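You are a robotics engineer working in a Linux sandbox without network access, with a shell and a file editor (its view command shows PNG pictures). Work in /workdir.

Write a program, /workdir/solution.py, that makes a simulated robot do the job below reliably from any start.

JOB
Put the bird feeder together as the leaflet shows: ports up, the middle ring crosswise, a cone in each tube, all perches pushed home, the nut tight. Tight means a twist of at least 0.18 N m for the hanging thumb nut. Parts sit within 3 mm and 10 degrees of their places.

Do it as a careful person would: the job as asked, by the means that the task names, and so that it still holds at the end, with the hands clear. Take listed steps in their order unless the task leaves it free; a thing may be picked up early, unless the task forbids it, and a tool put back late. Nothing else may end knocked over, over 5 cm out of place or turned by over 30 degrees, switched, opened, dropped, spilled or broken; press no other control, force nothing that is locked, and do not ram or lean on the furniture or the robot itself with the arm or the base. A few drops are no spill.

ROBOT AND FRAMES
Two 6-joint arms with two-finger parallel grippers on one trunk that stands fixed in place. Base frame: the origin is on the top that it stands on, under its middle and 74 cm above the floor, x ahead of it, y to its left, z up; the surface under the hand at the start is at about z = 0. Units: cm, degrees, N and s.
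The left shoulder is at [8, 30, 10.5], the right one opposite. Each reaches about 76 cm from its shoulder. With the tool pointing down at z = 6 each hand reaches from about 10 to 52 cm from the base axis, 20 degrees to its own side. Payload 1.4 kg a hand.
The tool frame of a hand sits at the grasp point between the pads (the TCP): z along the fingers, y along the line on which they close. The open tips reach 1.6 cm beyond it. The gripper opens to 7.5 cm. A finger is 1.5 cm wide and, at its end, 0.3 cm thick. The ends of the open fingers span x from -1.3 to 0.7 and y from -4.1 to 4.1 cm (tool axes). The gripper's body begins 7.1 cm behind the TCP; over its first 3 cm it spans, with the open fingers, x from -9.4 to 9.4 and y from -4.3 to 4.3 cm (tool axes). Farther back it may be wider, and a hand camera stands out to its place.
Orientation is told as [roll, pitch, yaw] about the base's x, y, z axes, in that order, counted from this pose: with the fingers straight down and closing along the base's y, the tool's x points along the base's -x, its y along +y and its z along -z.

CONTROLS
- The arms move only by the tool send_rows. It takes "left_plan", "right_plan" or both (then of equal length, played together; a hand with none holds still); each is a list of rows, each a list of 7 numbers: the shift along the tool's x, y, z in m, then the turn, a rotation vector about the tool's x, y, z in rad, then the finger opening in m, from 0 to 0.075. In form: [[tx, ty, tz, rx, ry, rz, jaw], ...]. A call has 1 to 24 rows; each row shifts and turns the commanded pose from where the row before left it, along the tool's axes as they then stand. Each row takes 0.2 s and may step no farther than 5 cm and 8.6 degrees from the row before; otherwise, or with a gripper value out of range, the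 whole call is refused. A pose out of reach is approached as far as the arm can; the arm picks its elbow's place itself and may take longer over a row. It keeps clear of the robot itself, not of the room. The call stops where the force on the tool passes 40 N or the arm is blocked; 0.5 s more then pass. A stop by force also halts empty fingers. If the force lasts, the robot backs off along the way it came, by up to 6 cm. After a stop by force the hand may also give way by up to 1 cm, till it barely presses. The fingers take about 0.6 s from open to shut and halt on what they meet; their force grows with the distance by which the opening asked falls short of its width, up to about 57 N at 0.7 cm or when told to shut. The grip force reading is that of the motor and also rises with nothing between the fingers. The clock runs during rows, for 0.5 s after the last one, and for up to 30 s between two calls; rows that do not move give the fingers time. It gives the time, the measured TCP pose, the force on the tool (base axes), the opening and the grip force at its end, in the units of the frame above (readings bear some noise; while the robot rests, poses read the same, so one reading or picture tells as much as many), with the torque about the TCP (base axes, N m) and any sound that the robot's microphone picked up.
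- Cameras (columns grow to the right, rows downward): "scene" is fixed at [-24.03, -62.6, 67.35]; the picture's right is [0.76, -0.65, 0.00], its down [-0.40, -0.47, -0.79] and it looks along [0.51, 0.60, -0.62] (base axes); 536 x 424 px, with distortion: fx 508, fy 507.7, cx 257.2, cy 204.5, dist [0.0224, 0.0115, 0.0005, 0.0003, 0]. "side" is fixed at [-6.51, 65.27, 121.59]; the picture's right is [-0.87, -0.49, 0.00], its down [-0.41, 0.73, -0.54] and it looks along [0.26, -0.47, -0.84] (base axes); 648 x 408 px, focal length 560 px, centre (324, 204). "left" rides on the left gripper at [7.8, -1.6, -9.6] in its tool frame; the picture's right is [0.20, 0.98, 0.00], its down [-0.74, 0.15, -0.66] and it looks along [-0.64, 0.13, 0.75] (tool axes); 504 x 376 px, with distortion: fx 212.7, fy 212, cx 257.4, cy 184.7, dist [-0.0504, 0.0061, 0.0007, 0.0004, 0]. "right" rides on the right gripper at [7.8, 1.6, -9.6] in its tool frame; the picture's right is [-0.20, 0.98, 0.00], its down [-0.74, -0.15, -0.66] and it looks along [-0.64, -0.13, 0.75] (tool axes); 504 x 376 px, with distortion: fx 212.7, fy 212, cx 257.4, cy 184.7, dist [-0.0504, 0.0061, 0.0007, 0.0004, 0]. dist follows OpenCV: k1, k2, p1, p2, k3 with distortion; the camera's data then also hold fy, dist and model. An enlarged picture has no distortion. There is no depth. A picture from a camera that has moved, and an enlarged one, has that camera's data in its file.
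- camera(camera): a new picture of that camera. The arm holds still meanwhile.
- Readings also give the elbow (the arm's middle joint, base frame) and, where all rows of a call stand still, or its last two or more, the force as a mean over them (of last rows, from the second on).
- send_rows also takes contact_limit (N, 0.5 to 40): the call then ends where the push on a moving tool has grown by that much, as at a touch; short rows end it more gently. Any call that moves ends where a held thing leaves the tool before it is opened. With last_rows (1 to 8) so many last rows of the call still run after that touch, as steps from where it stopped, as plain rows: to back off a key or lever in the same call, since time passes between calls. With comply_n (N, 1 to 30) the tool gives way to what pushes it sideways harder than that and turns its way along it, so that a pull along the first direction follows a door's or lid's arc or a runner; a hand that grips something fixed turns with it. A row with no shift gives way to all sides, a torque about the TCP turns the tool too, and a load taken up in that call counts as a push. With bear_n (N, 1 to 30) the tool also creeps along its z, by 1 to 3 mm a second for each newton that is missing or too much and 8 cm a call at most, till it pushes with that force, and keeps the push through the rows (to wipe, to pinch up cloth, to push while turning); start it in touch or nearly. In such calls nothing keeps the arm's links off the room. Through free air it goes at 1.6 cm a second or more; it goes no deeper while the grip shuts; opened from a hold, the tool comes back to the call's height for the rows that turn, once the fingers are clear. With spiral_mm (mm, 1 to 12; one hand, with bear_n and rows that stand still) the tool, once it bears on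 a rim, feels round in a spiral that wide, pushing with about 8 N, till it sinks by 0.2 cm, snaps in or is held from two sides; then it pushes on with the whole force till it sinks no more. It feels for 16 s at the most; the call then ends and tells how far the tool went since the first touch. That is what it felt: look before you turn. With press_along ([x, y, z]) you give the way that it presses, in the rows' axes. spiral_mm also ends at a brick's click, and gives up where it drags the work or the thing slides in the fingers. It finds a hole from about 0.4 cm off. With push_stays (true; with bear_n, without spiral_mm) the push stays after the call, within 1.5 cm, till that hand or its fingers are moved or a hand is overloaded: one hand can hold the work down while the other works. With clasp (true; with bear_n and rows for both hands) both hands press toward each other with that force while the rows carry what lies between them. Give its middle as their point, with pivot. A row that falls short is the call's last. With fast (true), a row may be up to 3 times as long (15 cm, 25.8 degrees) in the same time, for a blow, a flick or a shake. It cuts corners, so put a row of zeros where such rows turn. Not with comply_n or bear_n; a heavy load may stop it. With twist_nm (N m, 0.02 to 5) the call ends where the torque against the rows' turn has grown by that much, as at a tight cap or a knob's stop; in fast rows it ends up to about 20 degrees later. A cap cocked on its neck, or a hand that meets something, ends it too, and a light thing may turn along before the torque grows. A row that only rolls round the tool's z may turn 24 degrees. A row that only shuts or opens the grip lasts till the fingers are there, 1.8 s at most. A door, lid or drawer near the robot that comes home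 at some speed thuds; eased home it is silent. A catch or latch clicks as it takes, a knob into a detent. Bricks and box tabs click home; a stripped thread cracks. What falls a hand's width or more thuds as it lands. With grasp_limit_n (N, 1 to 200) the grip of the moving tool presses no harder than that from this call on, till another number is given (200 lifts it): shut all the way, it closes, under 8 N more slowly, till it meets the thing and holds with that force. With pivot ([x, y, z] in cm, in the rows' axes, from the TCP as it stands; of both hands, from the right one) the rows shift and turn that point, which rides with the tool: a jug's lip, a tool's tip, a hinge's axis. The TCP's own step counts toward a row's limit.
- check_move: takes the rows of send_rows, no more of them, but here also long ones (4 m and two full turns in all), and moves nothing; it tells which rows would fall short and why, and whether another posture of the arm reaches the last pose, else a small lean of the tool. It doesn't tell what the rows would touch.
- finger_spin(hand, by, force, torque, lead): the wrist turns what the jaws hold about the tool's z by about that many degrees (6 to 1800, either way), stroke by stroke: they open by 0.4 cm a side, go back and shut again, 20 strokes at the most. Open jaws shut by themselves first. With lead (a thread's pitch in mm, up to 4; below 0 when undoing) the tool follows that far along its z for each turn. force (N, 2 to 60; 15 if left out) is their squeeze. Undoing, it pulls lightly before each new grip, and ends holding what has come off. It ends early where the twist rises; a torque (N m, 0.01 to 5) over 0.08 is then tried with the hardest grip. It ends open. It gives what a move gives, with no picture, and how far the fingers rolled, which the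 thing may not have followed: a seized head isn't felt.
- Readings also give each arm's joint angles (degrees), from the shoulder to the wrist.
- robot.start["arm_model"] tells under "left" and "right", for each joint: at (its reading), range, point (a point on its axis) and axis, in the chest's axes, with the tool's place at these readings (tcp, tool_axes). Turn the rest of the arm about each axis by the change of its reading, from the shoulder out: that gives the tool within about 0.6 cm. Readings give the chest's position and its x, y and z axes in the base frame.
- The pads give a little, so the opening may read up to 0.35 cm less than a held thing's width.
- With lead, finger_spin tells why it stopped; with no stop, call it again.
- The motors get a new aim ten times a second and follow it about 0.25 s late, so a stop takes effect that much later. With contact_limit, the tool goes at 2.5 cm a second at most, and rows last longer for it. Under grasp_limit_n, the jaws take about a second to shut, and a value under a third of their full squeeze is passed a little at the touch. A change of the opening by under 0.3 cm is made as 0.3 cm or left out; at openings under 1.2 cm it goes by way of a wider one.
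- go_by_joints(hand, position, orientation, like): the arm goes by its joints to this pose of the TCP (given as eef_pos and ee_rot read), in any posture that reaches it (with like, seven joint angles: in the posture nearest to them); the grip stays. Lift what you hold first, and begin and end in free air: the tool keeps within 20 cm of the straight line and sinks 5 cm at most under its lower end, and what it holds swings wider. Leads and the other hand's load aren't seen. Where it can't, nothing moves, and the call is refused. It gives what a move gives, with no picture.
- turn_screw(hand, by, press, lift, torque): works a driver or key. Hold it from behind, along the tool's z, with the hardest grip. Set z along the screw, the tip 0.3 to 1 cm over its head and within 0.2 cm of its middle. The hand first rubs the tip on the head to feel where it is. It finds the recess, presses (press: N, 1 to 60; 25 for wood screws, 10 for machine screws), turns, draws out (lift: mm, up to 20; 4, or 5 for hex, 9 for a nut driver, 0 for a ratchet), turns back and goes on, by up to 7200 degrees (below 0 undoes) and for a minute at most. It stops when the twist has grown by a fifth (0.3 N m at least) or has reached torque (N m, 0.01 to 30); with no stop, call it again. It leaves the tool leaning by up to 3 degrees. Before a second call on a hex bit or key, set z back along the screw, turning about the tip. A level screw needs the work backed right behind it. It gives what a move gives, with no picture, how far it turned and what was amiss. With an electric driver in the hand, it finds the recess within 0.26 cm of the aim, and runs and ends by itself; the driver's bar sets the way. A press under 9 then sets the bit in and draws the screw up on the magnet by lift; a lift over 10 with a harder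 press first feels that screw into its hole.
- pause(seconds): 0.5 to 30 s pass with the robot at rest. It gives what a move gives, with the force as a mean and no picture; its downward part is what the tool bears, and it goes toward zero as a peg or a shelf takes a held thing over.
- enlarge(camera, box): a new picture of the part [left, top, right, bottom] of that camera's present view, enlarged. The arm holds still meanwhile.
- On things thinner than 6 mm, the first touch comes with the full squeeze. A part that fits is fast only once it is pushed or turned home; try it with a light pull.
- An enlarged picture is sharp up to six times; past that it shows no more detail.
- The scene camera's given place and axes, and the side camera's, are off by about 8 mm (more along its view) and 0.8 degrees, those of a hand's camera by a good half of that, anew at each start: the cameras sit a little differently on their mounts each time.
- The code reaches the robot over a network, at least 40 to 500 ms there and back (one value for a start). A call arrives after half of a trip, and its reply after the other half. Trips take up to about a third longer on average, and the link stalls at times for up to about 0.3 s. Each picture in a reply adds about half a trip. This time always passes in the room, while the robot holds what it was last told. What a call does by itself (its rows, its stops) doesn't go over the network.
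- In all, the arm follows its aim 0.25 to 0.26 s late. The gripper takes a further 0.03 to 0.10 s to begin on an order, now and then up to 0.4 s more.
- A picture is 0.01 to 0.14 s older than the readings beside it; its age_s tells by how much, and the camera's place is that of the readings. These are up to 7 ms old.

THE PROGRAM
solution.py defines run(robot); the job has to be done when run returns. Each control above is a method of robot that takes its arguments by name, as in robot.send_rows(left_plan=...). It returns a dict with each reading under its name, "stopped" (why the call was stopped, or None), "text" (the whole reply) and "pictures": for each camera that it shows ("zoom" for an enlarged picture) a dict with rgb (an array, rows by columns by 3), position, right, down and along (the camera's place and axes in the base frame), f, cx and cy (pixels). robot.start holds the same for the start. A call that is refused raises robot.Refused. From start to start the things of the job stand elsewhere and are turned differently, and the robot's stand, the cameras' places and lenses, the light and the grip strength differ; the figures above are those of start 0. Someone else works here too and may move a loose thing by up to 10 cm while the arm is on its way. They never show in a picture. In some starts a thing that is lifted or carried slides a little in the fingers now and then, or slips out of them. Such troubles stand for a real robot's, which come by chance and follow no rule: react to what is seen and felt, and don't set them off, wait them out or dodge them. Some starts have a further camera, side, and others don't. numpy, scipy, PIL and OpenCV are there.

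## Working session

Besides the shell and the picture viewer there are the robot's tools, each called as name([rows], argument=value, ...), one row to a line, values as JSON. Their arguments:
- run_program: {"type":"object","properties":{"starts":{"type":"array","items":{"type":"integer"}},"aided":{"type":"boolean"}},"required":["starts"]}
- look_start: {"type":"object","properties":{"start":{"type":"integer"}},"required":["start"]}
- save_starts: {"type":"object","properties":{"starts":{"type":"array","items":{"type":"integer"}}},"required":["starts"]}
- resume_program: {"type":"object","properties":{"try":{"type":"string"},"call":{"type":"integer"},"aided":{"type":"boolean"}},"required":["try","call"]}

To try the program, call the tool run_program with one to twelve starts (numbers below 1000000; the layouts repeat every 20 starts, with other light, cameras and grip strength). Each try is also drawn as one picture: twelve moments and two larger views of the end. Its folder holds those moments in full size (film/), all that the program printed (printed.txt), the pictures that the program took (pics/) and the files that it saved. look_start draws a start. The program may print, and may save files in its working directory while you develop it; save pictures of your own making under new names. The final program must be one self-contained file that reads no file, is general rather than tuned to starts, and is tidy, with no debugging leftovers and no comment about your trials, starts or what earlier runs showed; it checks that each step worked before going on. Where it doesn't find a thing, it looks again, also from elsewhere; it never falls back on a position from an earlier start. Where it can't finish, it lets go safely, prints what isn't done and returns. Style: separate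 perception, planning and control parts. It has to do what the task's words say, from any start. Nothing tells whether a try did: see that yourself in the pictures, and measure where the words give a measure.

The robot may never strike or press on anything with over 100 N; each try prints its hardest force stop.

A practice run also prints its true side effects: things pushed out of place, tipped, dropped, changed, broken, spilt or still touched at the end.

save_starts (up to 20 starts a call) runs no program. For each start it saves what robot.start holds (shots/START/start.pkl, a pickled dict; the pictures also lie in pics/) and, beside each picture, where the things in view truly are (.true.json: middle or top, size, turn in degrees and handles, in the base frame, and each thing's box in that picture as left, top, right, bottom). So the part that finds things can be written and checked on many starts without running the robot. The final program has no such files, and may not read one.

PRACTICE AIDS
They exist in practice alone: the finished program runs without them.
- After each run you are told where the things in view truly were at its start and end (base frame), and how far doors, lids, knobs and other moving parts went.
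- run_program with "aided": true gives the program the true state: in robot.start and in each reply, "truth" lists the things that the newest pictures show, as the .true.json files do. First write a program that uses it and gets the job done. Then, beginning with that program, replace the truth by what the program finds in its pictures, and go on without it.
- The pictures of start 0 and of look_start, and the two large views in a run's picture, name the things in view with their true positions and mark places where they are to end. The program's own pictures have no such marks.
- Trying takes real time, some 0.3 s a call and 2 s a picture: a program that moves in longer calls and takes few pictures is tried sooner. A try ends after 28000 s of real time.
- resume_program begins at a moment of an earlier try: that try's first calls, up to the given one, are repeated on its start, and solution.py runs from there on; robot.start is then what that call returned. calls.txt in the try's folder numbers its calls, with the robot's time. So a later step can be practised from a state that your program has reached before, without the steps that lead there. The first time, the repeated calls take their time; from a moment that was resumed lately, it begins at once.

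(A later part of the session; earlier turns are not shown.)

run_program(starts=[167,168,169,170,171,172,173,174,175,176,177,178])

```text
start 167: the program ran to its end; ended at 2759 s after 1944 calls; force stops 0; side effects: none; picture: runs/041_start167/film.png
truly, at the start (base frame, cm): bird feeder base middle [31.0, -3.0, 12.4], turned -90.0 degrees; port ring middle [44.5, 34.7, 1.9], turned -90.0 degrees; yellow seed cone middle [44.5, 17.1, 1.7], turned -90.0 degrees; clear seed tube middle [44.5, 24.5, 2.3], turned -90.0 degrees; wooden perch middle [31.6, -27.3, 2.0], turned -90.0 degrees; wooden perch middle [31.6, -39.7, 2.0], turned -90.0 degrees; port ring middle [34.5, 34.7, 1.9], turned -90.0 degrees; yellow seed cone middle [34.5, 17.1, 1.7], turned -90.0 degrees; clear seed tube middle [34.5, 24.5, 2.3], turned -90.0 degrees; wooden perch middle [26.6, -27.3, 2.0], turned -90.0 degrees; wooden perch middle [26.6, -39.7, 2.0], turned -90.0 degrees; port ring middle [24.5, 34.7, 1.9], turned -90.0 degrees; yellow seed cone middle [24.5, 17.1, 1.7], turned -90.0 degrees; clear seed tube middle [24.5, 24.5, 2.3], turned -90.0 degrees; wooden perch middle [21.6, -27.3, 2.0], turned -90.0 degrees; wooden perch middle [21.6, -39.7, 2.0], turned -90.0 degrees
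truly, at the end (base frame, cm): bird feeder base middle [40.5, 1.3, 12.4], turned -95.0 degrees; port ring middle [40.5, 1.3, 9.1], turned -96.0 degrees; yellow seed cone middle [40.4, 1.2, 16.9], turned -65.0 degrees; clear seed tube middle [40.5, 1.3, 11.9], turned -59.0 degrees; wooden perch middle [46.5, 0.3, 14.1], turned 171.0 degrees; wooden perch middle [39.8, -4.8, 8.5], turned -97.0 degrees; port ring middle [40.5, 1.2, 3.5], turned -7.0 degrees; yellow seed cone middle [40.4, 1.2, 5.7], turned -174.0 degrees; clear seed tube middle [40.5, 1.2, 17.5], turned -81.0 degrees; wooden perch middle [34.5, 2.1, 14.1], turned 171.0 degrees; wooden perch middle [46.5, 0.5, 2.9], turned -7.0 degrees; port ring middle [40.5, 1.2, 14.7], turned -8.0 degrees; yellow seed cone middle [40.5, 1.2, 11.3], turned -165.0 degrees; clear seed tube middle [40.5, 1.3, 6.3], turned -166.0 degrees; wooden perch middle [41.2, 7.3, 8.5], turned -97.0 degrees; wooden perch middle [34.5, 1.9, 2.9], turned 173.0 degrees
== call 1920 step15 t=2732 real 6152
!! 148 the base has been moved
!! 714 a perch and its ring aren't to be seen together
!! 1506 no fitting posture for the right arm
 0.11 -0.16 -0.06] []
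   stack [ 0.06  0.06 -0.26 -0.11  0.02 -3.08] 0.53
== call 1920 step15 t=2732 real 6152
END step 15
real 6179 cpu 787 calls 1944 pics 630

start 168: the program ran to its end; ended at 2305 s after 1631 calls; force stops 0; side effects: none; picture: runs/041_start168/film.png
truly, at the start (base frame, cm): bird feeder base middle [26.0, -3.0, 12.4], turned -90.0 degrees; port ring middle [39.5, 34.7, 1.9], turned -90.0 degrees; yellow seed cone middle [39.5, 17.1, 1.7], turned -90.0 degrees; clear seed tube middle [39.5, 24.5, 2.3], turned -90.0 degrees; wooden perch middle [27.9, -31.7, 2.0], turned -94.0 degrees; wooden perch middle [27.0, -44.0, 2.0], turned -94.0 degrees; port ring middle [29.5, 34.7, 1.9], turned -90.0 degrees; yellow seed cone middle [29.5, 17.1, 1.7], turned -90.0 degrees; clear seed tube middle [29.5, 24.5, 2.3], turned -90.0 degrees; wooden perch middle [22.9, -31.3, 2.0], turned -94.0 degrees; wooden perch middle [22.0, -43.7, 2.0], turned -94.0 degrees; port ring middle [19.5, 34.7, 1.9], turned -90.0 degrees; yellow seed cone middle [19.5, 17.1, 1.7], turned -90.0 degrees; clear seed tube middle [19.5, 24.5, 2.3], turned -90.0 degrees; wooden perch middle [17.9, -30.9, 2.0], turned -94.0 degrees; wooden perch middle [17.0, -43.3, 2.0], turned -94.0 degrees
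truly, at the end (base frame, cm): bird feeder base middle [26.2, -3.2, 12.4], turned -87.0 degrees; port ring middle [26.3, -3.1, 9.1], turned -89.0 degrees; yellow seed cone middle [26.3, -3.1, 11.3], turned -166.0 degrees; clear seed tube middle [26.3, -3.2, 6.3], turned -68.0 degrees; wooden perch middle [26.4, -9.2, 8.5], turned -89.0 degrees; wooden perch middle [32.3, -2.9, 14.1], turned 3.0 degrees; port ring middle [26.2, -3.2, 3.5], turned 2.0 degrees; yellow seed cone middle [26.3, -3.2, 5.7], turned -178.0 degrees; clear seed tube middle [26.3, -3.2, 17.5], turned -85.0 degrees; wooden perch middle [20.2, -3.4, 2.9], turned 2.0 degrees; wooden perch middle [26.1, 2.9, 8.5], turned 91.0 degrees; port ring middle [26.3, -3.1, 14.7], turned 3.0 degrees; yellow seed cone middle [26.3, -3.1, 16.9], turned -46.0 degrees; clear seed tube middle [26.3, -3.1, 11.9], turned -123.0 degrees; wooden perch middle [20.2, -3.5, 14.1], turned 3.0 degrees; wooden perch middle [32.3, -3.0, 2.9], turned 1.0 degrees
== call 1613 step15 t=2282 real 5560
 0.11 -0.06 -0.1 ] []
   stack [ 0.04 -0.13 -0.03  0.07  0.05  1.15] 0.56
== call 1613 step15 t=2282 real 5560
END step 15
real 5580 cpu 686 calls 1631 pics 552

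start 169: the program ran to its end; ended at 2391 s after 1576 calls; force stops 0; side effects: none; picture: runs/041_start169/film.png
truly, at the start (base frame, cm): bird feeder base middle [31.0, -8.0, 12.4], turned -90.0 degrees; port ring middle [42.0, 31.2, 1.9], turned -90.0 degrees; yellow seed cone middle [42.2, 13.6, 1.7], turned -90.0 degrees; clear seed tube middle [42.1, 21.0, 2.3], turned -90.0 degrees; wooden perch middle [31.0, -34.6, 2.0], turned -95.0 degrees; wooden perch middle [30.0, -47.0, 2.0], turned -95.0 degrees; port ring middle [32.0, 31.1, 1.9], turned -90.0 degrees; yellow seed cone middle [32.2, 13.5, 1.7], turned -90.0 degrees; clear seed tube middle [32.1, 20.9, 2.3], turned -90.0 degrees; wooden perch middle [26.1, -34.2, 2.0], turned -95.0 degrees; wooden perch middle [25.0, -46.6, 2.0], turned -95.0 degrees; port ring middle [22.0, 31.0, 1.9], turned -90.0 degrees; yellow seed cone middle [22.2, 13.4, 1.7], turned -90.0 degrees; clear seed tube middle [22.1, 20.8, 2.3], turned -90.0 degrees; wooden perch middle [21.1, -33.8, 2.0], turned -95.0 degrees; wooden perch middle [20.1, -46.2, 2.0], turned -95.0 degrees
truly, at the end (base frame, cm): bird feeder base middle [31.5, -7.9, 12.4], turned -100.0 degrees; port ring middle [31.6, -8.0, 3.5], turned 170.0 degrees; yellow seed cone middle [31.5, -7.9, 5.7], turned 174.0 degrees; clear seed tube middle [31.5, -8.0, 6.3], turned -86.0 degrees; wooden perch middle [25.6, -6.9, 2.9], turned -10.0 degrees; wooden perch middle [33.2, -2.1, 8.5], turned 74.0 degrees; port ring middle [31.5, -7.9, 9.1], turned 74.0 degrees; yellow seed cone middle [31.6, -7.9, 11.3], turned 159.0 degrees; clear seed tube middle [31.5, -7.9, 17.5], turned -86.0 degrees; wooden perch middle [37.5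, -9.0, 2.9], turned -10.0 degrees; wooden perch middle [37.3, -9.6, 14.1], turned -17.0 degrees; port ring middle [31.5, -7.9, 14.7], turned -16.0 degrees; yellow seed cone middle [31.5, -7.9, 16.9], turned -145.0 degrees; clear seed tube middle [31.6, -7.9, 11.9], turned -169.0 degrees; wooden perch middle [29.8, -13.7, 8.5], turned 74.0 degrees; wooden perch middle [25.7, -6.2, 14.1], turned 164.0 degrees
== call 1559 step15 t=2362 real 5548
 0.11 -0.07] []
   stack [  0.08   0.36  -0.07  -0.12  -0.1  -16.99] 0.55
== call 1559 step15 t=2362 real 5548
END step 15
real 5573 cpu 622 calls 1576 pics 507

start 170: the program ran to its end; ended at 2931 s after 1912 calls; force stops 6, the hardest at 64 N; side effects: none; picture: runs/041_start170/film.png
truly, at the start (base frame, cm): bird feeder base middle [26.0, -3.0, 12.4], turned -90.0 degrees; port ring middle [39.5, 34.7, 1.9], turned -90.0 degrees; yellow seed cone middle [39.5, 17.1, 1.7], turned -90.0 degrees; clear seed tube middle [39.5, 24.5, 2.3], turned -90.0 degrees; wooden perch middle [26.6, -27.3, 2.0], turned -90.0 degrees; wooden perch middle [26.6, -39.7, 2.0], turned -90.0 degrees; port ring middle [29.5, 34.7, 1.9], turned -90.0 degrees; yellow seed cone middle [29.5, 17.1, 1.7], turned -90.0 degrees; clear seed tube middle [29.5, 24.5, 2.3], turned -90.0 degrees; wooden perch middle [21.6, -27.3, 2.0], turned -90.0 degrees; wooden perch middle [21.6, -39.7, 2.0], turned -90.0 degrees; port ring middle [19.5, 34.7, 1.9], turned -90.0 degrees; yellow seed cone middle [19.5, 17.1, 1.7], turned -90.0 degrees; clear seed tube middle [19.5, 24.5, 2.3], turned -90.0 degrees; wooden perch middle [16.6, -27.3, 2.0], turned -90.0 degrees; wooden perch middle [16.6, -39.7, 2.0], turned -90.0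 degrees
truly, at the end (base frame, cm): bird feeder base middle [26.1, -3.1, 12.4], turned -90.0 degrees; port ring middle [26.1, -3.2, 3.5], turned 0.0 degrees; yellow seed cone middle [26.2, -3.1, 5.7], turned 170.0 degrees; clear seed tube middle [26.1, -3.1, 6.3], turned -100.0 degrees; wooden perch middle [20.1, -3.1, 2.9], turned 180.0 degrees; wooden perch middle [26.3, 3.0, 8.6], turned 89.0 degrees; port ring middle [26.2, -3.1, 9.1], turned 89.0 degrees; yellow seed cone middle [26.1, -3.1, 11.3], turned 177.0 degrees; clear seed tube middle [26.3, -3.1, 12.2], turned -61.0 degrees; wooden perch middle [26.1, -9.1, 8.5], turned -91.0 degrees; wooden perch middle [32.2, -3.1, 2.9], turned -180.0 degrees; port ring middle [16.7, 32.6, 1.9], turned -88.0 degrees; yellow seed cone middle [17.4, 15.0, 1.7], turned -87.0 degrees; clear seed tube middle [12.0, 34.0, 3.2], turned 130.0 degrees; wooden perch middle [16.7, -27.3, 2.0], turned -90.0 degrees; wooden perch middle [16.7, -39.7, 2.0], turned -90.0 degrees
== call 1897 trouble t=2913 real 5512
!! 1821 the left arm was stopped: stopped in row 3 (left hand): the force on the tool passed its limit at 61 N
!! 1863 the left arm was stopped: stopped in row 3 (left hand): the force on the tool passed its limit at 49 N
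!! 1897 the left arm was stopped: stopped in row 3 (left hand): the force on the tool passed its limit at 64 N
!! GAVE UP the left arm was stopped: stopped in row 3 (left hand): the force on the tool passed its limit at 6
 ol passed its limit at 64 N (the readings are from after the stop); the commanded pose is now the measured one
END step 8
real 5527 cpu 968 calls 1912 pics 715

start 171: the program ran to its end; ended at 2526 s after 1643 calls; force stops 0; side effects: none; picture: runs/041_start171/film.png
truly, at the start (base frame, cm): bird feeder base middle [31.0, -8.0, 12.4], turned -90.0 degrees; port ring middle [44.1, 30.6, 1.9], turned -90.0 degrees; yellow seed cone middle [44.0, 13.0, 1.7], turned -90.0 degrees; clear seed tube middle [44.1, 20.4, 2.3], turned -90.0 degrees; wooden perch middle [29.4, -36.2, 2.0], turned -83.0 degrees; wooden perch middle [30.9, -48.5, 2.0], turned -83.0 degrees; port ring middle [34.1, 30.7, 1.9], turned -90.0 degrees; yellow seed cone middle [34.0, 13.1, 1.7], turned -90.0 degrees; clear seed tube middle [34.1, 20.5, 2.3], turned -90.0 degrees; wooden perch middle [24.4, -36.8, 2.0], turned -83.0 degrees; wooden perch middle [26.0, -49.1, 2.0], turned -83.0 degrees; port ring middle [24.1, 30.7, 1.9], turned -90.0 degrees; yellow seed cone middle [24.0, 13.1, 1.7], turned -90.0 degrees; clear seed tube middle [24.1, 20.5, 2.3], turned -90.0 degrees; wooden perch middle [19.4, -37.4, 2.0], turned -83.0 degrees; wooden perch middle [21.0, -49.7, 2.0], turned -83.0 degrees
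truly, at the end (base frame, cm): bird feeder base middle [31.4, -7.4, 12.4], turned -103.0 degrees; port ring middle [31.4, -7.4, 9.1], turned -104.0 degrees; yellow seed cone middle [31.4, -7.4, 5.7], turned 147.0 degrees; clear seed tube middle [31.4, -7.4, 11.9], turned -100.0 degrees; wooden perch middle [37.3, -8.9, 14.1], turned -15.0 degrees; wooden perch middle [37.3, -8.7, 2.9], turned -13.0 degrees; port ring middle [31.4, -7.4, 3.5], turned 167.0 degrees; yellow seed cone middle [31.4, -7.3, 11.3], turned 155.0 degrees; clear seed tube middle [31.4, -7.3, 17.5], turned -108.0 degrees; wooden perch middle [25.5, -5.8, 14.1], turned 165.0 degrees; wooden perch middle [29.9, -13.2, 8.5], turned -104.0 degrees; port ring middle [31.4, -7.3, 14.7], turned -14.0 degrees; yellow seed cone middle [31.4, -7.3, 16.9], turned -175.0 degrees; clear seed tube middle [31.4, -7.4, 6.3], turned 170.0 degrees; wooden perch middle [25.5, -6.0, 2.9], turned 167.0 degrees; wooden perch middle [32.9, -1.5, 8.5], turned 75.0 degrees
== call 1627 step15 t=2496 real 5740
!! 1271 the left arm was stopped: stopped in row 1 (left hand): the held thing left the tool; the commanded po
 0.15 -0.21  0.03] []
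   stack [ 0.06  0.01 -0.09  0.06 -0.06 -2.12] 0.49
== call 1627 step15 t=2496 real 5740
END step 15
real 5769 cpu 653 calls 1643 pics 539

start 172: the program ran to its end; ended at 2522 s after 1944 calls; force stops 0; side effects: none; picture: runs/041_start172/film.png
truly, at the start (base frame, cm): bird feeder base middle [31.0, -8.0, 12.4], turned -90.0 degrees; port ring middle [42.7, 30.7, 1.9], turned -91.0 degrees; yellow seed cone middle [42.5, 13.1, 1.7], turned -91.0 degrees; clear seed tube middle [42.6, 20.5, 2.3], turned -91.0 degrees; wooden perch middle [31.6, -32.3, 2.0], turned -90.0 degrees; wooden perch middle [31.6, -44.7, 2.0], turned -90.0 degrees; port ring middle [32.7, 30.8, 1.9], turned -91.0 degrees; yellow seed cone middle [32.5, 13.2, 1.7], turned -91.0 degrees; clear seed tube middle [32.6, 20.6, 2.3], turned -91.0 degrees; wooden perch middle [26.6, -32.3, 2.0], turned -90.0 degrees; wooden perch middle [26.6, -44.7, 2.0], turned -90.0 degrees; port ring middle [22.7, 31.0, 1.9], turned -91.0 degrees; yellow seed cone middle [22.5, 13.4, 1.7], turned -91.0 degrees; clear seed tube middle [22.6, 20.8, 2.3], turned -91.0 degrees; wooden perch middle [21.6, -32.3, 2.0], turned -90.0 degrees; wooden perch middle [21.6, -44.7, 2.0], turned -90.0 degrees
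truly, at the end (base frame, cm): bird feeder base middle [31.7, -8.1, 12.4], turned -93.0 degrees; port ring middle [31.8, -8.2, 9.1], turned -94.0 degrees; yellow seed cone middle [31.7, -8.2, 5.7], turned 161.0 degrees; clear seed tube middle [31.7, -8.2, 6.3], turned 163.0 degrees; wooden perch middle [32.2, -2.1, 8.5], turned 86.0 degrees; wooden perch middle [25.7, -7.7, 2.9], turned 175.0 degrees; port ring middle [31.8, -8.2, 3.5], turned -4.0 degrees; yellow seed cone middle [31.7, -8.2, 11.3], turned 163.0 degrees; clear seed tube middle [31.8, -8.2, 11.9], turned -67.0 degrees; wooden perch middle [37.8, -8.7, 14.1], turned 175.0 degrees; wooden perch middle [25.7, -7.6, 14.1], turned 175.0 degrees; port ring middle [31.8, -8.2, 14.7], turned -5.0 degrees; yellow seed cone middle [31.7, -8.2, 16.9], turned -160.0 degrees; clear seed tube middle [31.8, -8.2, 17.5], turned -177.0 degrees; wooden perch middle [31.4, -14.2, 8.5], turned 86.0 degrees; wooden perch middle [37.8, -8.6, 2.9], turned -4.0 degrees
== call 1919 step15 t=2481 real 6090
!! 495 the tube sits too deep in the hand
!! 1346 the washer isn't where it was
 0.07 -0.24  0.04] []
   stack [-0.04  0.14 -0.22  0.49 -0.   -4.1 ] 0.49
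== call 1919 step15 t=2481 real 6090
END step 15
real 6141 cpu 742 calls 1944 pics 642

start 173: the program ran to its end; ended at 2677 s after 1849 calls; force stops 0; side effects: none; picture: runs/041_start173/film.png
truly, at the start (base frame, cm): bird feeder base middle [31.0, 22.0, 12.4], turned -90.0 degrees; port ring middle [42.7, 59.7, 1.9], turned -91.0 degrees; yellow seed cone middle [42.6, 42.1, 1.7], turned -91.0 degrees; clear seed tube middle [42.6, 49.5, 2.3], turned -91.0 degrees; wooden perch middle [31.0, -4.8, 2.0], turned -93.0 degrees; wooden perch middle [30.4, -17.2, 2.0], turned -93.0 degrees; port ring middle [32.7, 59.8, 1.9], turned -91.0 degrees; yellow seed cone middle [32.6, 42.2, 1.7], turned -91.0 degrees; clear seed tube middle [32.6, 49.6, 2.3], turned -91.0 degrees; wooden perch middle [26.0, -4.6, 2.0], turned -93.0 degrees; wooden perch middle [25.4, -16.9, 2.0], turned -93.0 degrees; port ring middle [22.7, 59.9, 1.9], turned -91.0 degrees; yellow seed cone middle [22.6, 42.3, 1.7], turned -91.0 degrees; clear seed tube middle [22.6, 49.7, 2.3], turned -91.0 degrees; wooden perch middle [21.0, -4.3, 2.0], turned -93.0 degrees; wooden perch middle [20.4, -16.7, 2.0], turned -93.0 degrees
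truly, at the end (base frame, cm): bird feeder base middle [31.3, 22.4, 12.4], turned -160.0 degrees; port ring middle [31.3, 22.4, 14.7], turned -76.0 degrees; yellow seed cone middle [31.2, 22.3, 5.7], turned 120.0 degrees; clear seed tube middle [31.3, 22.4, 11.9], turned 109.0 degrees; wooden perch middle [32.8, 16.5, 14.1], turned 104.0 degrees; wooden perch middle [37.0, 24.3, 8.5], turned -162.0 degrees; port ring middle [31.3, 22.3, 9.1], turned 19.0 degrees; yellow seed cone middle [31.3, 22.4, 16.9], turned 131.0 degrees; clear seed tube middle [31.3, 22.4, 17.5], turned 96.0 degrees; wooden perch middle [33.1, 16.6, 2.9], turned 108.0 degrees; wooden perch middle [29.8, 28.2, 14.1], turned -76.0 degrees; port ring middle [31.3, 22.3, 3.5], turned 107.0 degrees; yellow seed cone middle [31.3, 22.4, 11.3], turned 88.0 degrees; clear seed tube middle [31.3, 22.3, 6.3], turned 161.0 degrees; wooden perch middle [29.5, 28.1, 2.9], turned -73.0 degrees; wooden perch middle [25.6, 20.4, 8.5], turned 19.0 degrees
== call 1831 step15 t=2653 real 6253
!! 433 the cone sits too deep in the hand
!! 971 the right arm was stopped: out of reach
 0.18  0.11] []
   stack [  0.28   0.81  -0.23   0.15   0.44 -69.05] 0.49
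== call 1831 step15 t=2653 real 6253
END step 15
real 6275 cpu 842 calls 1849 pics 614

start 174: the program ran to its end; ended at 2803 s after 1781 calls; force stops 0; side effects: none; picture: runs/041_start174/film.png
truly, at the start (base frame, cm): bird feeder base middle [26.0, -3.0, 12.4], turned -90.0 degrees; port ring middle [39.5, 34.7, 1.9], turned -90.0 degrees; yellow seed cone middle [39.5, 17.1, 1.7], turned -90.0 degrees; clear seed tube middle [39.5, 24.5, 2.3], turned -90.0 degrees; wooden perch middle [26.9, -30.6, 2.0], turned -90.0 degrees; wooden perch middle [26.9, -43.0, 2.0], turned -90.0 degrees; port ring middle [29.5, 34.7, 1.9], turned -90.0 degrees; yellow seed cone middle [29.5, 17.1, 1.7], turned -90.0 degrees; clear seed tube middle [29.5, 24.5, 2.3], turned -90.0 degrees; wooden perch middle [21.9, -30.6, 2.0], turned -90.0 degrees; wooden perch middle [21.9, -43.0, 2.0], turned -90.0 degrees; port ring middle [19.5, 34.7, 1.9], turned -90.0 degrees; yellow seed cone middle [19.5, 17.1, 1.7], turned -90.0 degrees; clear seed tube middle [19.5, 24.5, 2.3], turned -90.0 degrees; wooden perch middle [16.9, -30.6, 2.0], turned -90.0 degrees; wooden perch middle [16.9, -43.0, 2.0], turned -90.0 degrees
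truly, at the end (base frame, cm): bird feeder base middle [26.9, -3.5, 12.4], turned -91.0 degrees; port ring middle [26.9, -3.5, 3.5], turned -3.0 degrees; yellow seed cone middle [26.9, -3.4, 11.3], turned 168.0 degrees; clear seed tube middle [26.9, -3.5, 6.3], turned -108.0 degrees; wooden perch middle [32.9, -3.9, 2.9], turned -3.0 degrees; wooden perch middle [26.7, -9.6, 8.5], turned -93.0 degrees; port ring middle [26.9, -3.5, 9.1], turned 88.0 degrees; yellow seed cone middle [26.9, -3.5, 5.7], turned 172.0 degrees; clear seed tube middle [26.9, -3.5, 11.9], turned -85.0 degrees; wooden perch middle [27.1, 2.5, 8.5], turned 88.0 degrees; wooden perch middle [33.0, -3.7, 14.1], turned -2.0 degrees; port ring middle [26.9, -3.5, 14.7], turned -2.0 degrees; yellow seed cone middle [26.9, -3.4, 16.9], turned -55.0 degrees; clear seed tube middle [26.9, -3.5, 17.5], turned -138.0 degrees; wooden perch middle [20.9, -3.2, 14.1], turned 178.0 degrees; wooden perch middle [20.8, -3.2, 2.9], turned 177.0 degrees
== call 1757 step15 t=2765 real 6519
!! 215 no free way for the right arm
 0.03 -0.18 -0.06] []
   stack [ 0.03 -0.11 -0.19  0.34  0.13  0.43] 0.58
== call 1757 step15 t=2765 real 6519
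END step 15
real 6562 cpu 952 calls 1781 pics 571

start 175: the program ran to its end; ended at 2257 s after 1658 calls; force stops 0; side effects: none; picture: runs/041_start175/film.png
truly, at the start (base frame, cm): bird feeder base middle [26.0, -3.0, 12.4], turned -90.0 degrees; port ring middle [39.5, 34.7, 1.9], turned -90.0 degrees; yellow seed cone middle [39.5, 17.1, 1.7], turned -90.0 degrees; clear seed tube middle [39.5, 24.5, 2.3], turned -90.0 degrees; wooden perch middle [26.6, -27.3, 2.0], turned -90.0 degrees; wooden perch middle [26.6, -39.7, 2.0], turned -90.0 degrees; port ring middle [29.5, 34.7, 1.9], turned -90.0 degrees; yellow seed cone middle [29.5, 17.1, 1.7], turned -90.0 degrees; clear seed tube middle [29.5, 24.5, 2.3], turned -90.0 degrees; wooden perch middle [21.6, -27.3, 2.0], turned -90.0 degrees; wooden perch middle [21.6, -39.7, 2.0], turned -90.0 degrees; port ring middle [19.5, 34.7, 1.9], turned -90.0 degrees; yellow seed cone middle [19.5, 17.1, 1.7], turned -90.0 degrees; clear seed tube middle [19.5, 24.5, 2.3], turned -90.0 degrees; wooden perch middle [16.6, -27.3, 2.0], turned -90.0 degrees; wooden perch middle [16.6, -39.7, 2.0], turned -90.0 degrees
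truly, at the end (base frame, cm): bird feeder base middle [26.4, -3.2, 12.4], turned -84.0 degrees; port ring middle [26.4, -3.2, 9.1], turned 95.0 degrees; yellow seed cone middle [26.4, -3.1, 5.7], turned -178.0 degrees; clear seed tube middle [26.3, -3.2, 6.3], turned -74.0 degrees; wooden perch middle [32.4, -2.6, 14.1], turned -175.0 degrees; wooden perch middle [20.3, -3.8, 2.9], turned 6.0 degrees; port ring middle [26.3, -3.1, 3.5], turned 6.0 degrees; yellow seed cone middle [26.4, -3.2, 11.3], turned 172.0 degrees; clear seed tube middle [26.4, -3.1, 11.9], turned -72.0 degrees; wooden perch middle [25.8, 2.9, 8.4], turned -84.0 degrees; wooden perch middle [32.4, -2.6, 2.9], turned 5.0 degrees; port ring middle [26.4, -3.1, 14.7], turned 5.0 degrees; yellow seed cone middle [26.4, -3.2, 16.9], turned -165.0 degrees; clear seed tube middle [26.4, -3.1, 17.5], turned -131.0 degrees; wooden perch middle [20.4, -3.7, 14.1], turned 5.0 degrees; wooden perch middle [26.9, -9.2, 8.5], turned -85.0 degrees
== call 1640 step15 t=2232 real 5536
 e19 t=2230 real 5533
   stack [ 0.07 -0.1  -0.02  0.13 -0.    2.09] 0.55
== call 1640 step15 t=2232 real 5536
END step 15
real 5562 cpu 721 calls 1658 pics 543

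start 176: the program ran to its end; ended at 2506 s after 1773 calls; force stops 0; side effects: none; picture: runs/041_start176/film.png
truly, at the start (base frame, cm): bird feeder base middle [31.0, -3.0, 12.4], turned -90.0 degrees; port ring middle [44.5, 34.7, 1.9], turned -90.0 degrees; yellow seed cone middle [44.5, 17.1, 1.7], turned -90.0 degrees; clear seed tube middle [44.5, 24.5, 2.3], turned -90.0 degrees; wooden perch middle [31.6, -27.3, 2.0], turned -90.0 degrees; wooden perch middle [31.6, -39.7, 2.0], turned -90.0 degrees; port ring middle [34.5, 34.7, 1.9], turned -90.0 degrees; yellow seed cone middle [34.5, 17.1, 1.7], turned -90.0 degrees; clear seed tube middle [34.5, 24.5, 2.3], turned -90.0 degrees; wooden perch middle [26.6, -27.3, 2.0], turned -90.0 degrees; wooden perch middle [26.6, -39.7, 2.0], turned -90.0 degrees; port ring middle [24.5, 34.7, 1.9], turned -90.0 degrees; yellow seed cone middle [24.5, 17.1, 1.7], turned -90.0 degrees; clear seed tube middle [24.5, 24.5, 2.3], turned -90.0 degrees; wooden perch middle [21.6, -27.3, 2.0], turned -90.0 degrees; wooden perch middle [21.6, -39.7, 2.0], turned -90.0 degrees
truly, at the end (base frame, cm): bird feeder base middle [31.2, -3.4, 12.4], turned -90.0 degrees; port ring middle [31.2, -3.4, 14.7], turned 174.0 degrees; yellow seed cone middle [31.2, -3.4, 16.9], turned 160.0 degrees; clear seed tube middle [31.2, -3.4, 11.9], turned -55.0 degrees; wooden perch middle [25.2, -2.7, 14.1], turned -6.0 degrees; wooden perch middle [31.9, 2.6, 8.5], turned 83.0 degrees; port ring middle [31.2, -3.4, 3.5], turned -6.0 degrees; yellow seed cone middle [31.2, -3.4, 5.7], turned 174.0 degrees; clear seed tube middle [31.2, -3.4, 17.5], turned -86.0 degrees; wooden perch middle [30.5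, -9.4, 8.5], turned 83.0 degrees; wooden perch middle [37.2, -4.1, 2.9], turned -7.0 degrees; port ring middle [31.2, -3.4, 9.1], turned 84.0 degrees; yellow seed cone middle [31.2, -3.4, 11.3], turned -149.0 degrees; clear seed tube middle [31.2, -3.4, 6.3], turned -177.0 degrees; wooden perch middle [37.2, -4.0, 14.1], turned -6.0 degrees; wooden perch middle [25.2, -2.7, 2.9], turned 173.0 degrees
== call 1758 step15 t=2482 real 5759
!! 550 the right arm was stopped: out of reach
 0.02 -0.17 -0.07] []
   stack [ 0.02 -0.14  0.11  0.15 -0.11  1.08] 0.46
== call 1758 step15 t=2482 real 5759
END step 15
real 5784 cpu 725 calls 1773 pics 584

start 177: the program ran to its end; ended at 2117 s after 1613 calls; force stops 0; side effects: none; picture: runs/041_start177/film.png
truly, at the start (base frame, cm): bird feeder base middle [31.0, -8.0, 12.4], turned -90.0 degrees; port ring middle [42.4, 30.8, 1.9], turned -89.0 degrees; yellow seed cone middle [42.8, 13.2, 1.7], turned -89.0 degrees; clear seed tube middle [42.7, 20.6, 2.3], turned -89.0 degrees; wooden perch middle [32.9, -36.8, 2.0], turned -89.0 degrees; wooden perch middle [33.2, -49.2, 2.0], turned -89.0 degrees; port ring middle [32.5, 30.6, 1.9], turned -89.0 degrees; yellow seed cone middle [32.8, 13.0, 1.7], turned -89.0 degrees; clear seed tube middle [32.7, 20.4, 2.3], turned -89.0 degrees; wooden perch middle [27.9, -37.0, 2.0], turned -89.0 degrees; wooden perch middle [28.2, -49.4, 2.0], turned -89.0 degrees; port ring middle [22.5, 30.4, 1.9], turned -89.0 degrees; yellow seed cone middle [22.8, 12.8, 1.7], turned -89.0 degrees; clear seed tube middle [22.7, 20.2, 2.3], turned -89.0 degrees; wooden perch middle [22.9, -37.1, 2.0], turned -89.0 degrees; wooden perch middle [23.2, -49.5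, 2.0], turned -89.0 degrees
truly, at the end (base frame, cm): bird feeder base middle [31.4, -8.1, 12.4], turned -91.0 degrees; port ring middle [31.4, -8.1, 9.1], turned -92.0 degrees; yellow seed cone middle [31.4, -8.1, 5.7], turned 170.0 degrees; clear seed tube middle [31.4, -8.1, 11.9], turned -115.0 degrees; wooden perch middle [31.7, -2.0, 8.5], turned -93.0 degrees; wooden perch middle [31.1, -14.1, 8.5], turned -93.0 degrees; port ring middle [31.4, -8.1, 3.5], turned -2.0 degrees; yellow seed cone middle [31.4, -8.0, 11.3], turned -172.0 degrees; clear seed tube middle [31.4, -8.1, 17.5], turned -85.0 degrees; wooden perch middle [25.4, -7.9, 14.1], turned 178.0 degrees; wooden perch middle [37.5, -8.3, 14.1], turned -2.0 degrees; port ring middle [31.4, -8.1, 14.7], turned -2.0 degrees; yellow seed cone middle [31.4, -8.1, 16.9], turned -151.0 degrees; clear seed tube middle [31.5, -8.1, 6.3], turned -159.0 degrees; wooden perch middle [25.4, -7.9, 2.9], turned -2.0 degrees; wooden perch middle [37.5, -8.3, 2.9], turned -2.0 degrees
== call 1595 step15 t=2096 real 5194
 0.02 -0.11  0.01] []
   stack [-0.   -0.12 -0.06  0.18  0.17  0.24] 0.58
== call 1595 step15 t=2096 real 5194
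END step 15
real 5218 cpu 625 calls 1613 pics 527

start 178: the program ran to its end; ended at 2724 s after 1600 calls; force stops 0; side effects: none; picture: runs/041_start178/film.png
truly, at the start (base frame, cm): bird feeder base middle [26.0, -3.0, 12.4], turned -90.0 degrees; port ring middle [39.5, 34.7, 1.9], turned -90.0 degrees; yellow seed cone middle [39.5, 17.1, 1.7], turned -90.0 degrees; clear seed tube middle [39.5, 24.5, 2.3], turned -90.0 degrees; wooden perch middle [26.6, -27.3, 2.0], turned -90.0 degrees; wooden perch middle [26.6, -39.7, 2.0], turned -90.0 degrees; port ring middle [29.5, 34.7, 1.9], turned -90.0 degrees; yellow seed cone middle [29.5, 17.1, 1.7], turned -90.0 degrees; clear seed tube middle [29.5, 24.5, 2.3], turned -90.0 degrees; wooden perch middle [21.6, -27.3, 2.0], turned -90.0 degrees; wooden perch middle [21.6, -39.7, 2.0], turned -90.0 degrees; port ring middle [19.5, 34.7, 1.9], turned -90.0 degrees; yellow seed cone middle [19.5, 17.1, 1.7], turned -90.0 degrees; clear seed tube middle [19.5, 24.5, 2.3], turned -90.0 degrees; wooden perch middle [16.6, -27.3, 2.0], turned -90.0 degrees; wooden perch middle [16.6, -39.7, 2.0], turned -90.0 degrees
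truly, at the end (base frame, cm): bird feeder base middle [26.3, -3.4, 12.4], turned -90.0 degrees; port ring middle [26.3, -3.4, 9.1], turned 88.0 degrees; yellow seed cone middle [26.3, -3.4, 11.3], turned -171.0 degrees; clear seed tube middle [26.3, -3.4, 6.3], turned -70.0 degrees; wooden perch middle [26.5, 2.6, 8.5], turned -92.0 degrees; wooden perch middle [26.2, -9.5, 8.5], turned 88.0 degrees; port ring middle [26.3, -3.4, 3.5], turned 180.0 degrees; yellow seed cone middle [26.3, -3.4, 5.7], turned 173.0 degrees; clear seed tube middle [26.3, -3.4, 17.5], turned -80.0 degrees; wooden perch middle [32.4, -3.4, 2.9], turned 179.0 degrees; wooden perch middle [20.3, -3.4, 2.9], turned 0.0 degrees; port ring middle [26.3, -3.4, 14.7], turned 179.0 degrees; yellow seed cone middle [26.3, -3.4, 16.9], turned -67.0 degrees; clear seed tube middle [26.3, -3.4, 11.9], turned -136.0 degrees; wooden perch middle [32.4, -3.6, 14.1], turned -1.0 degrees; wooden perch middle [20.3, -3.3, 14.1], turned 179.0 degrees
== call 1582 step15 t=2696 real 5975
 0.09 -0.13  0.03] []
   stack [ 0.22 -0.54 -0.01  0.   -0.12 -0.11] 0.55
== call 1582 step15 t=2696 real 5975
END step 15
real 6004 cpu 680 calls 1600 pics 530
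```

```bash
cd /workdir; grep -n "!!\|== call" runs/041_start170/dev.txt | cut -c1-220
```

```text
27:== call 145 step1 t=170 real 374
34:== call 169 step2 t=228 real 424
43:!! 194 the left arm was stopped: stopped in row 7 (left hand): the held thing left the tool; the commanded pose is now the measured one
44:== call 194 trouble t=286 real 581
98:!! 395 the left arm was stopped: stopped in row 4 (left hand): the held thing left the tool; the commanded pose is now the measured one
99:== call 395 trouble t=584 real 1057
241:== call 804 step3 t=1222 real 2508
263:== call 859 step4 t=1294 real 2644
287:== call 918 step5 t=1373 real 2818
357:== call 1101 step6 t=1702 real 3614
377:== call 1155 step7 t=1771 real 3746
398:!! 1216 the tube and the rod aren't to be seen together
399:== call 1216 trouble t=1866 real 3930
402:!! 1225 the right arm was stopped: stopped in row 1 (right hand): the held thing left the tool; the commanded pose is now the measured one
403:== call 1225 trouble t=1880 real 3953
439:!! 1428 the tube isn't where it was
440:== call 1428 trouble t=2190 real 4495
498:== call 1685 step8 t=2557 real 5024
502:!! 1694 the left arm was stopped: stopped in row 3 (left hand): the force on the tool passed its limit at 53 N (the readings are from after the stop); the commanded pose is now the measured one
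503:== call 1694 trouble t=2580 real 5054
513:!! 1736 the left arm was stopped: stopped in row 3 (left hand): the force on the tool passed its limit at 50 N (the readings are from after the stop); the commanded pose is now the measured one
514:== call 1736 trouble t=2639 real 5137
524:!! 1778 the left arm was stopped: stopped in row 3 (left hand): the force on the tool passed its limit at 54 N (the readings are from after the stop); the commanded pose is now the measured one
525:== call 1778 trouble t=2718 real 5251
535:!! 1821 the left arm was stopped: stopped in row 3 (left hand): the force on the tool passed its limit at 61 N (the readings are from after the stop); the commanded pose is now the measured one
536:== call 1821 trouble t=2794 real 5360
546:!! 1863 the left arm was stopped: stopped in row 3 (left hand): the force on the tool passed its limit at 49 N (the readings are from after the stop); the commanded pose is now the measured one
547:== call 1863 trouble t=2861 real 5451
557:!! 1897 the left arm was stopped: stopped in row 3 (left hand): the force on the tool passed its limit at 64 N (the readings are from after the stop); the commanded pose is now the measured one
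558:== call 1897 trouble t=2913 real 5512
559:!! GAVE UP the left arm was stopped: stopped in row 3 (left hand): the force on the tool passed its limit at 64 N (the readings are from after the stop); the commanded pose is now the measured one
```

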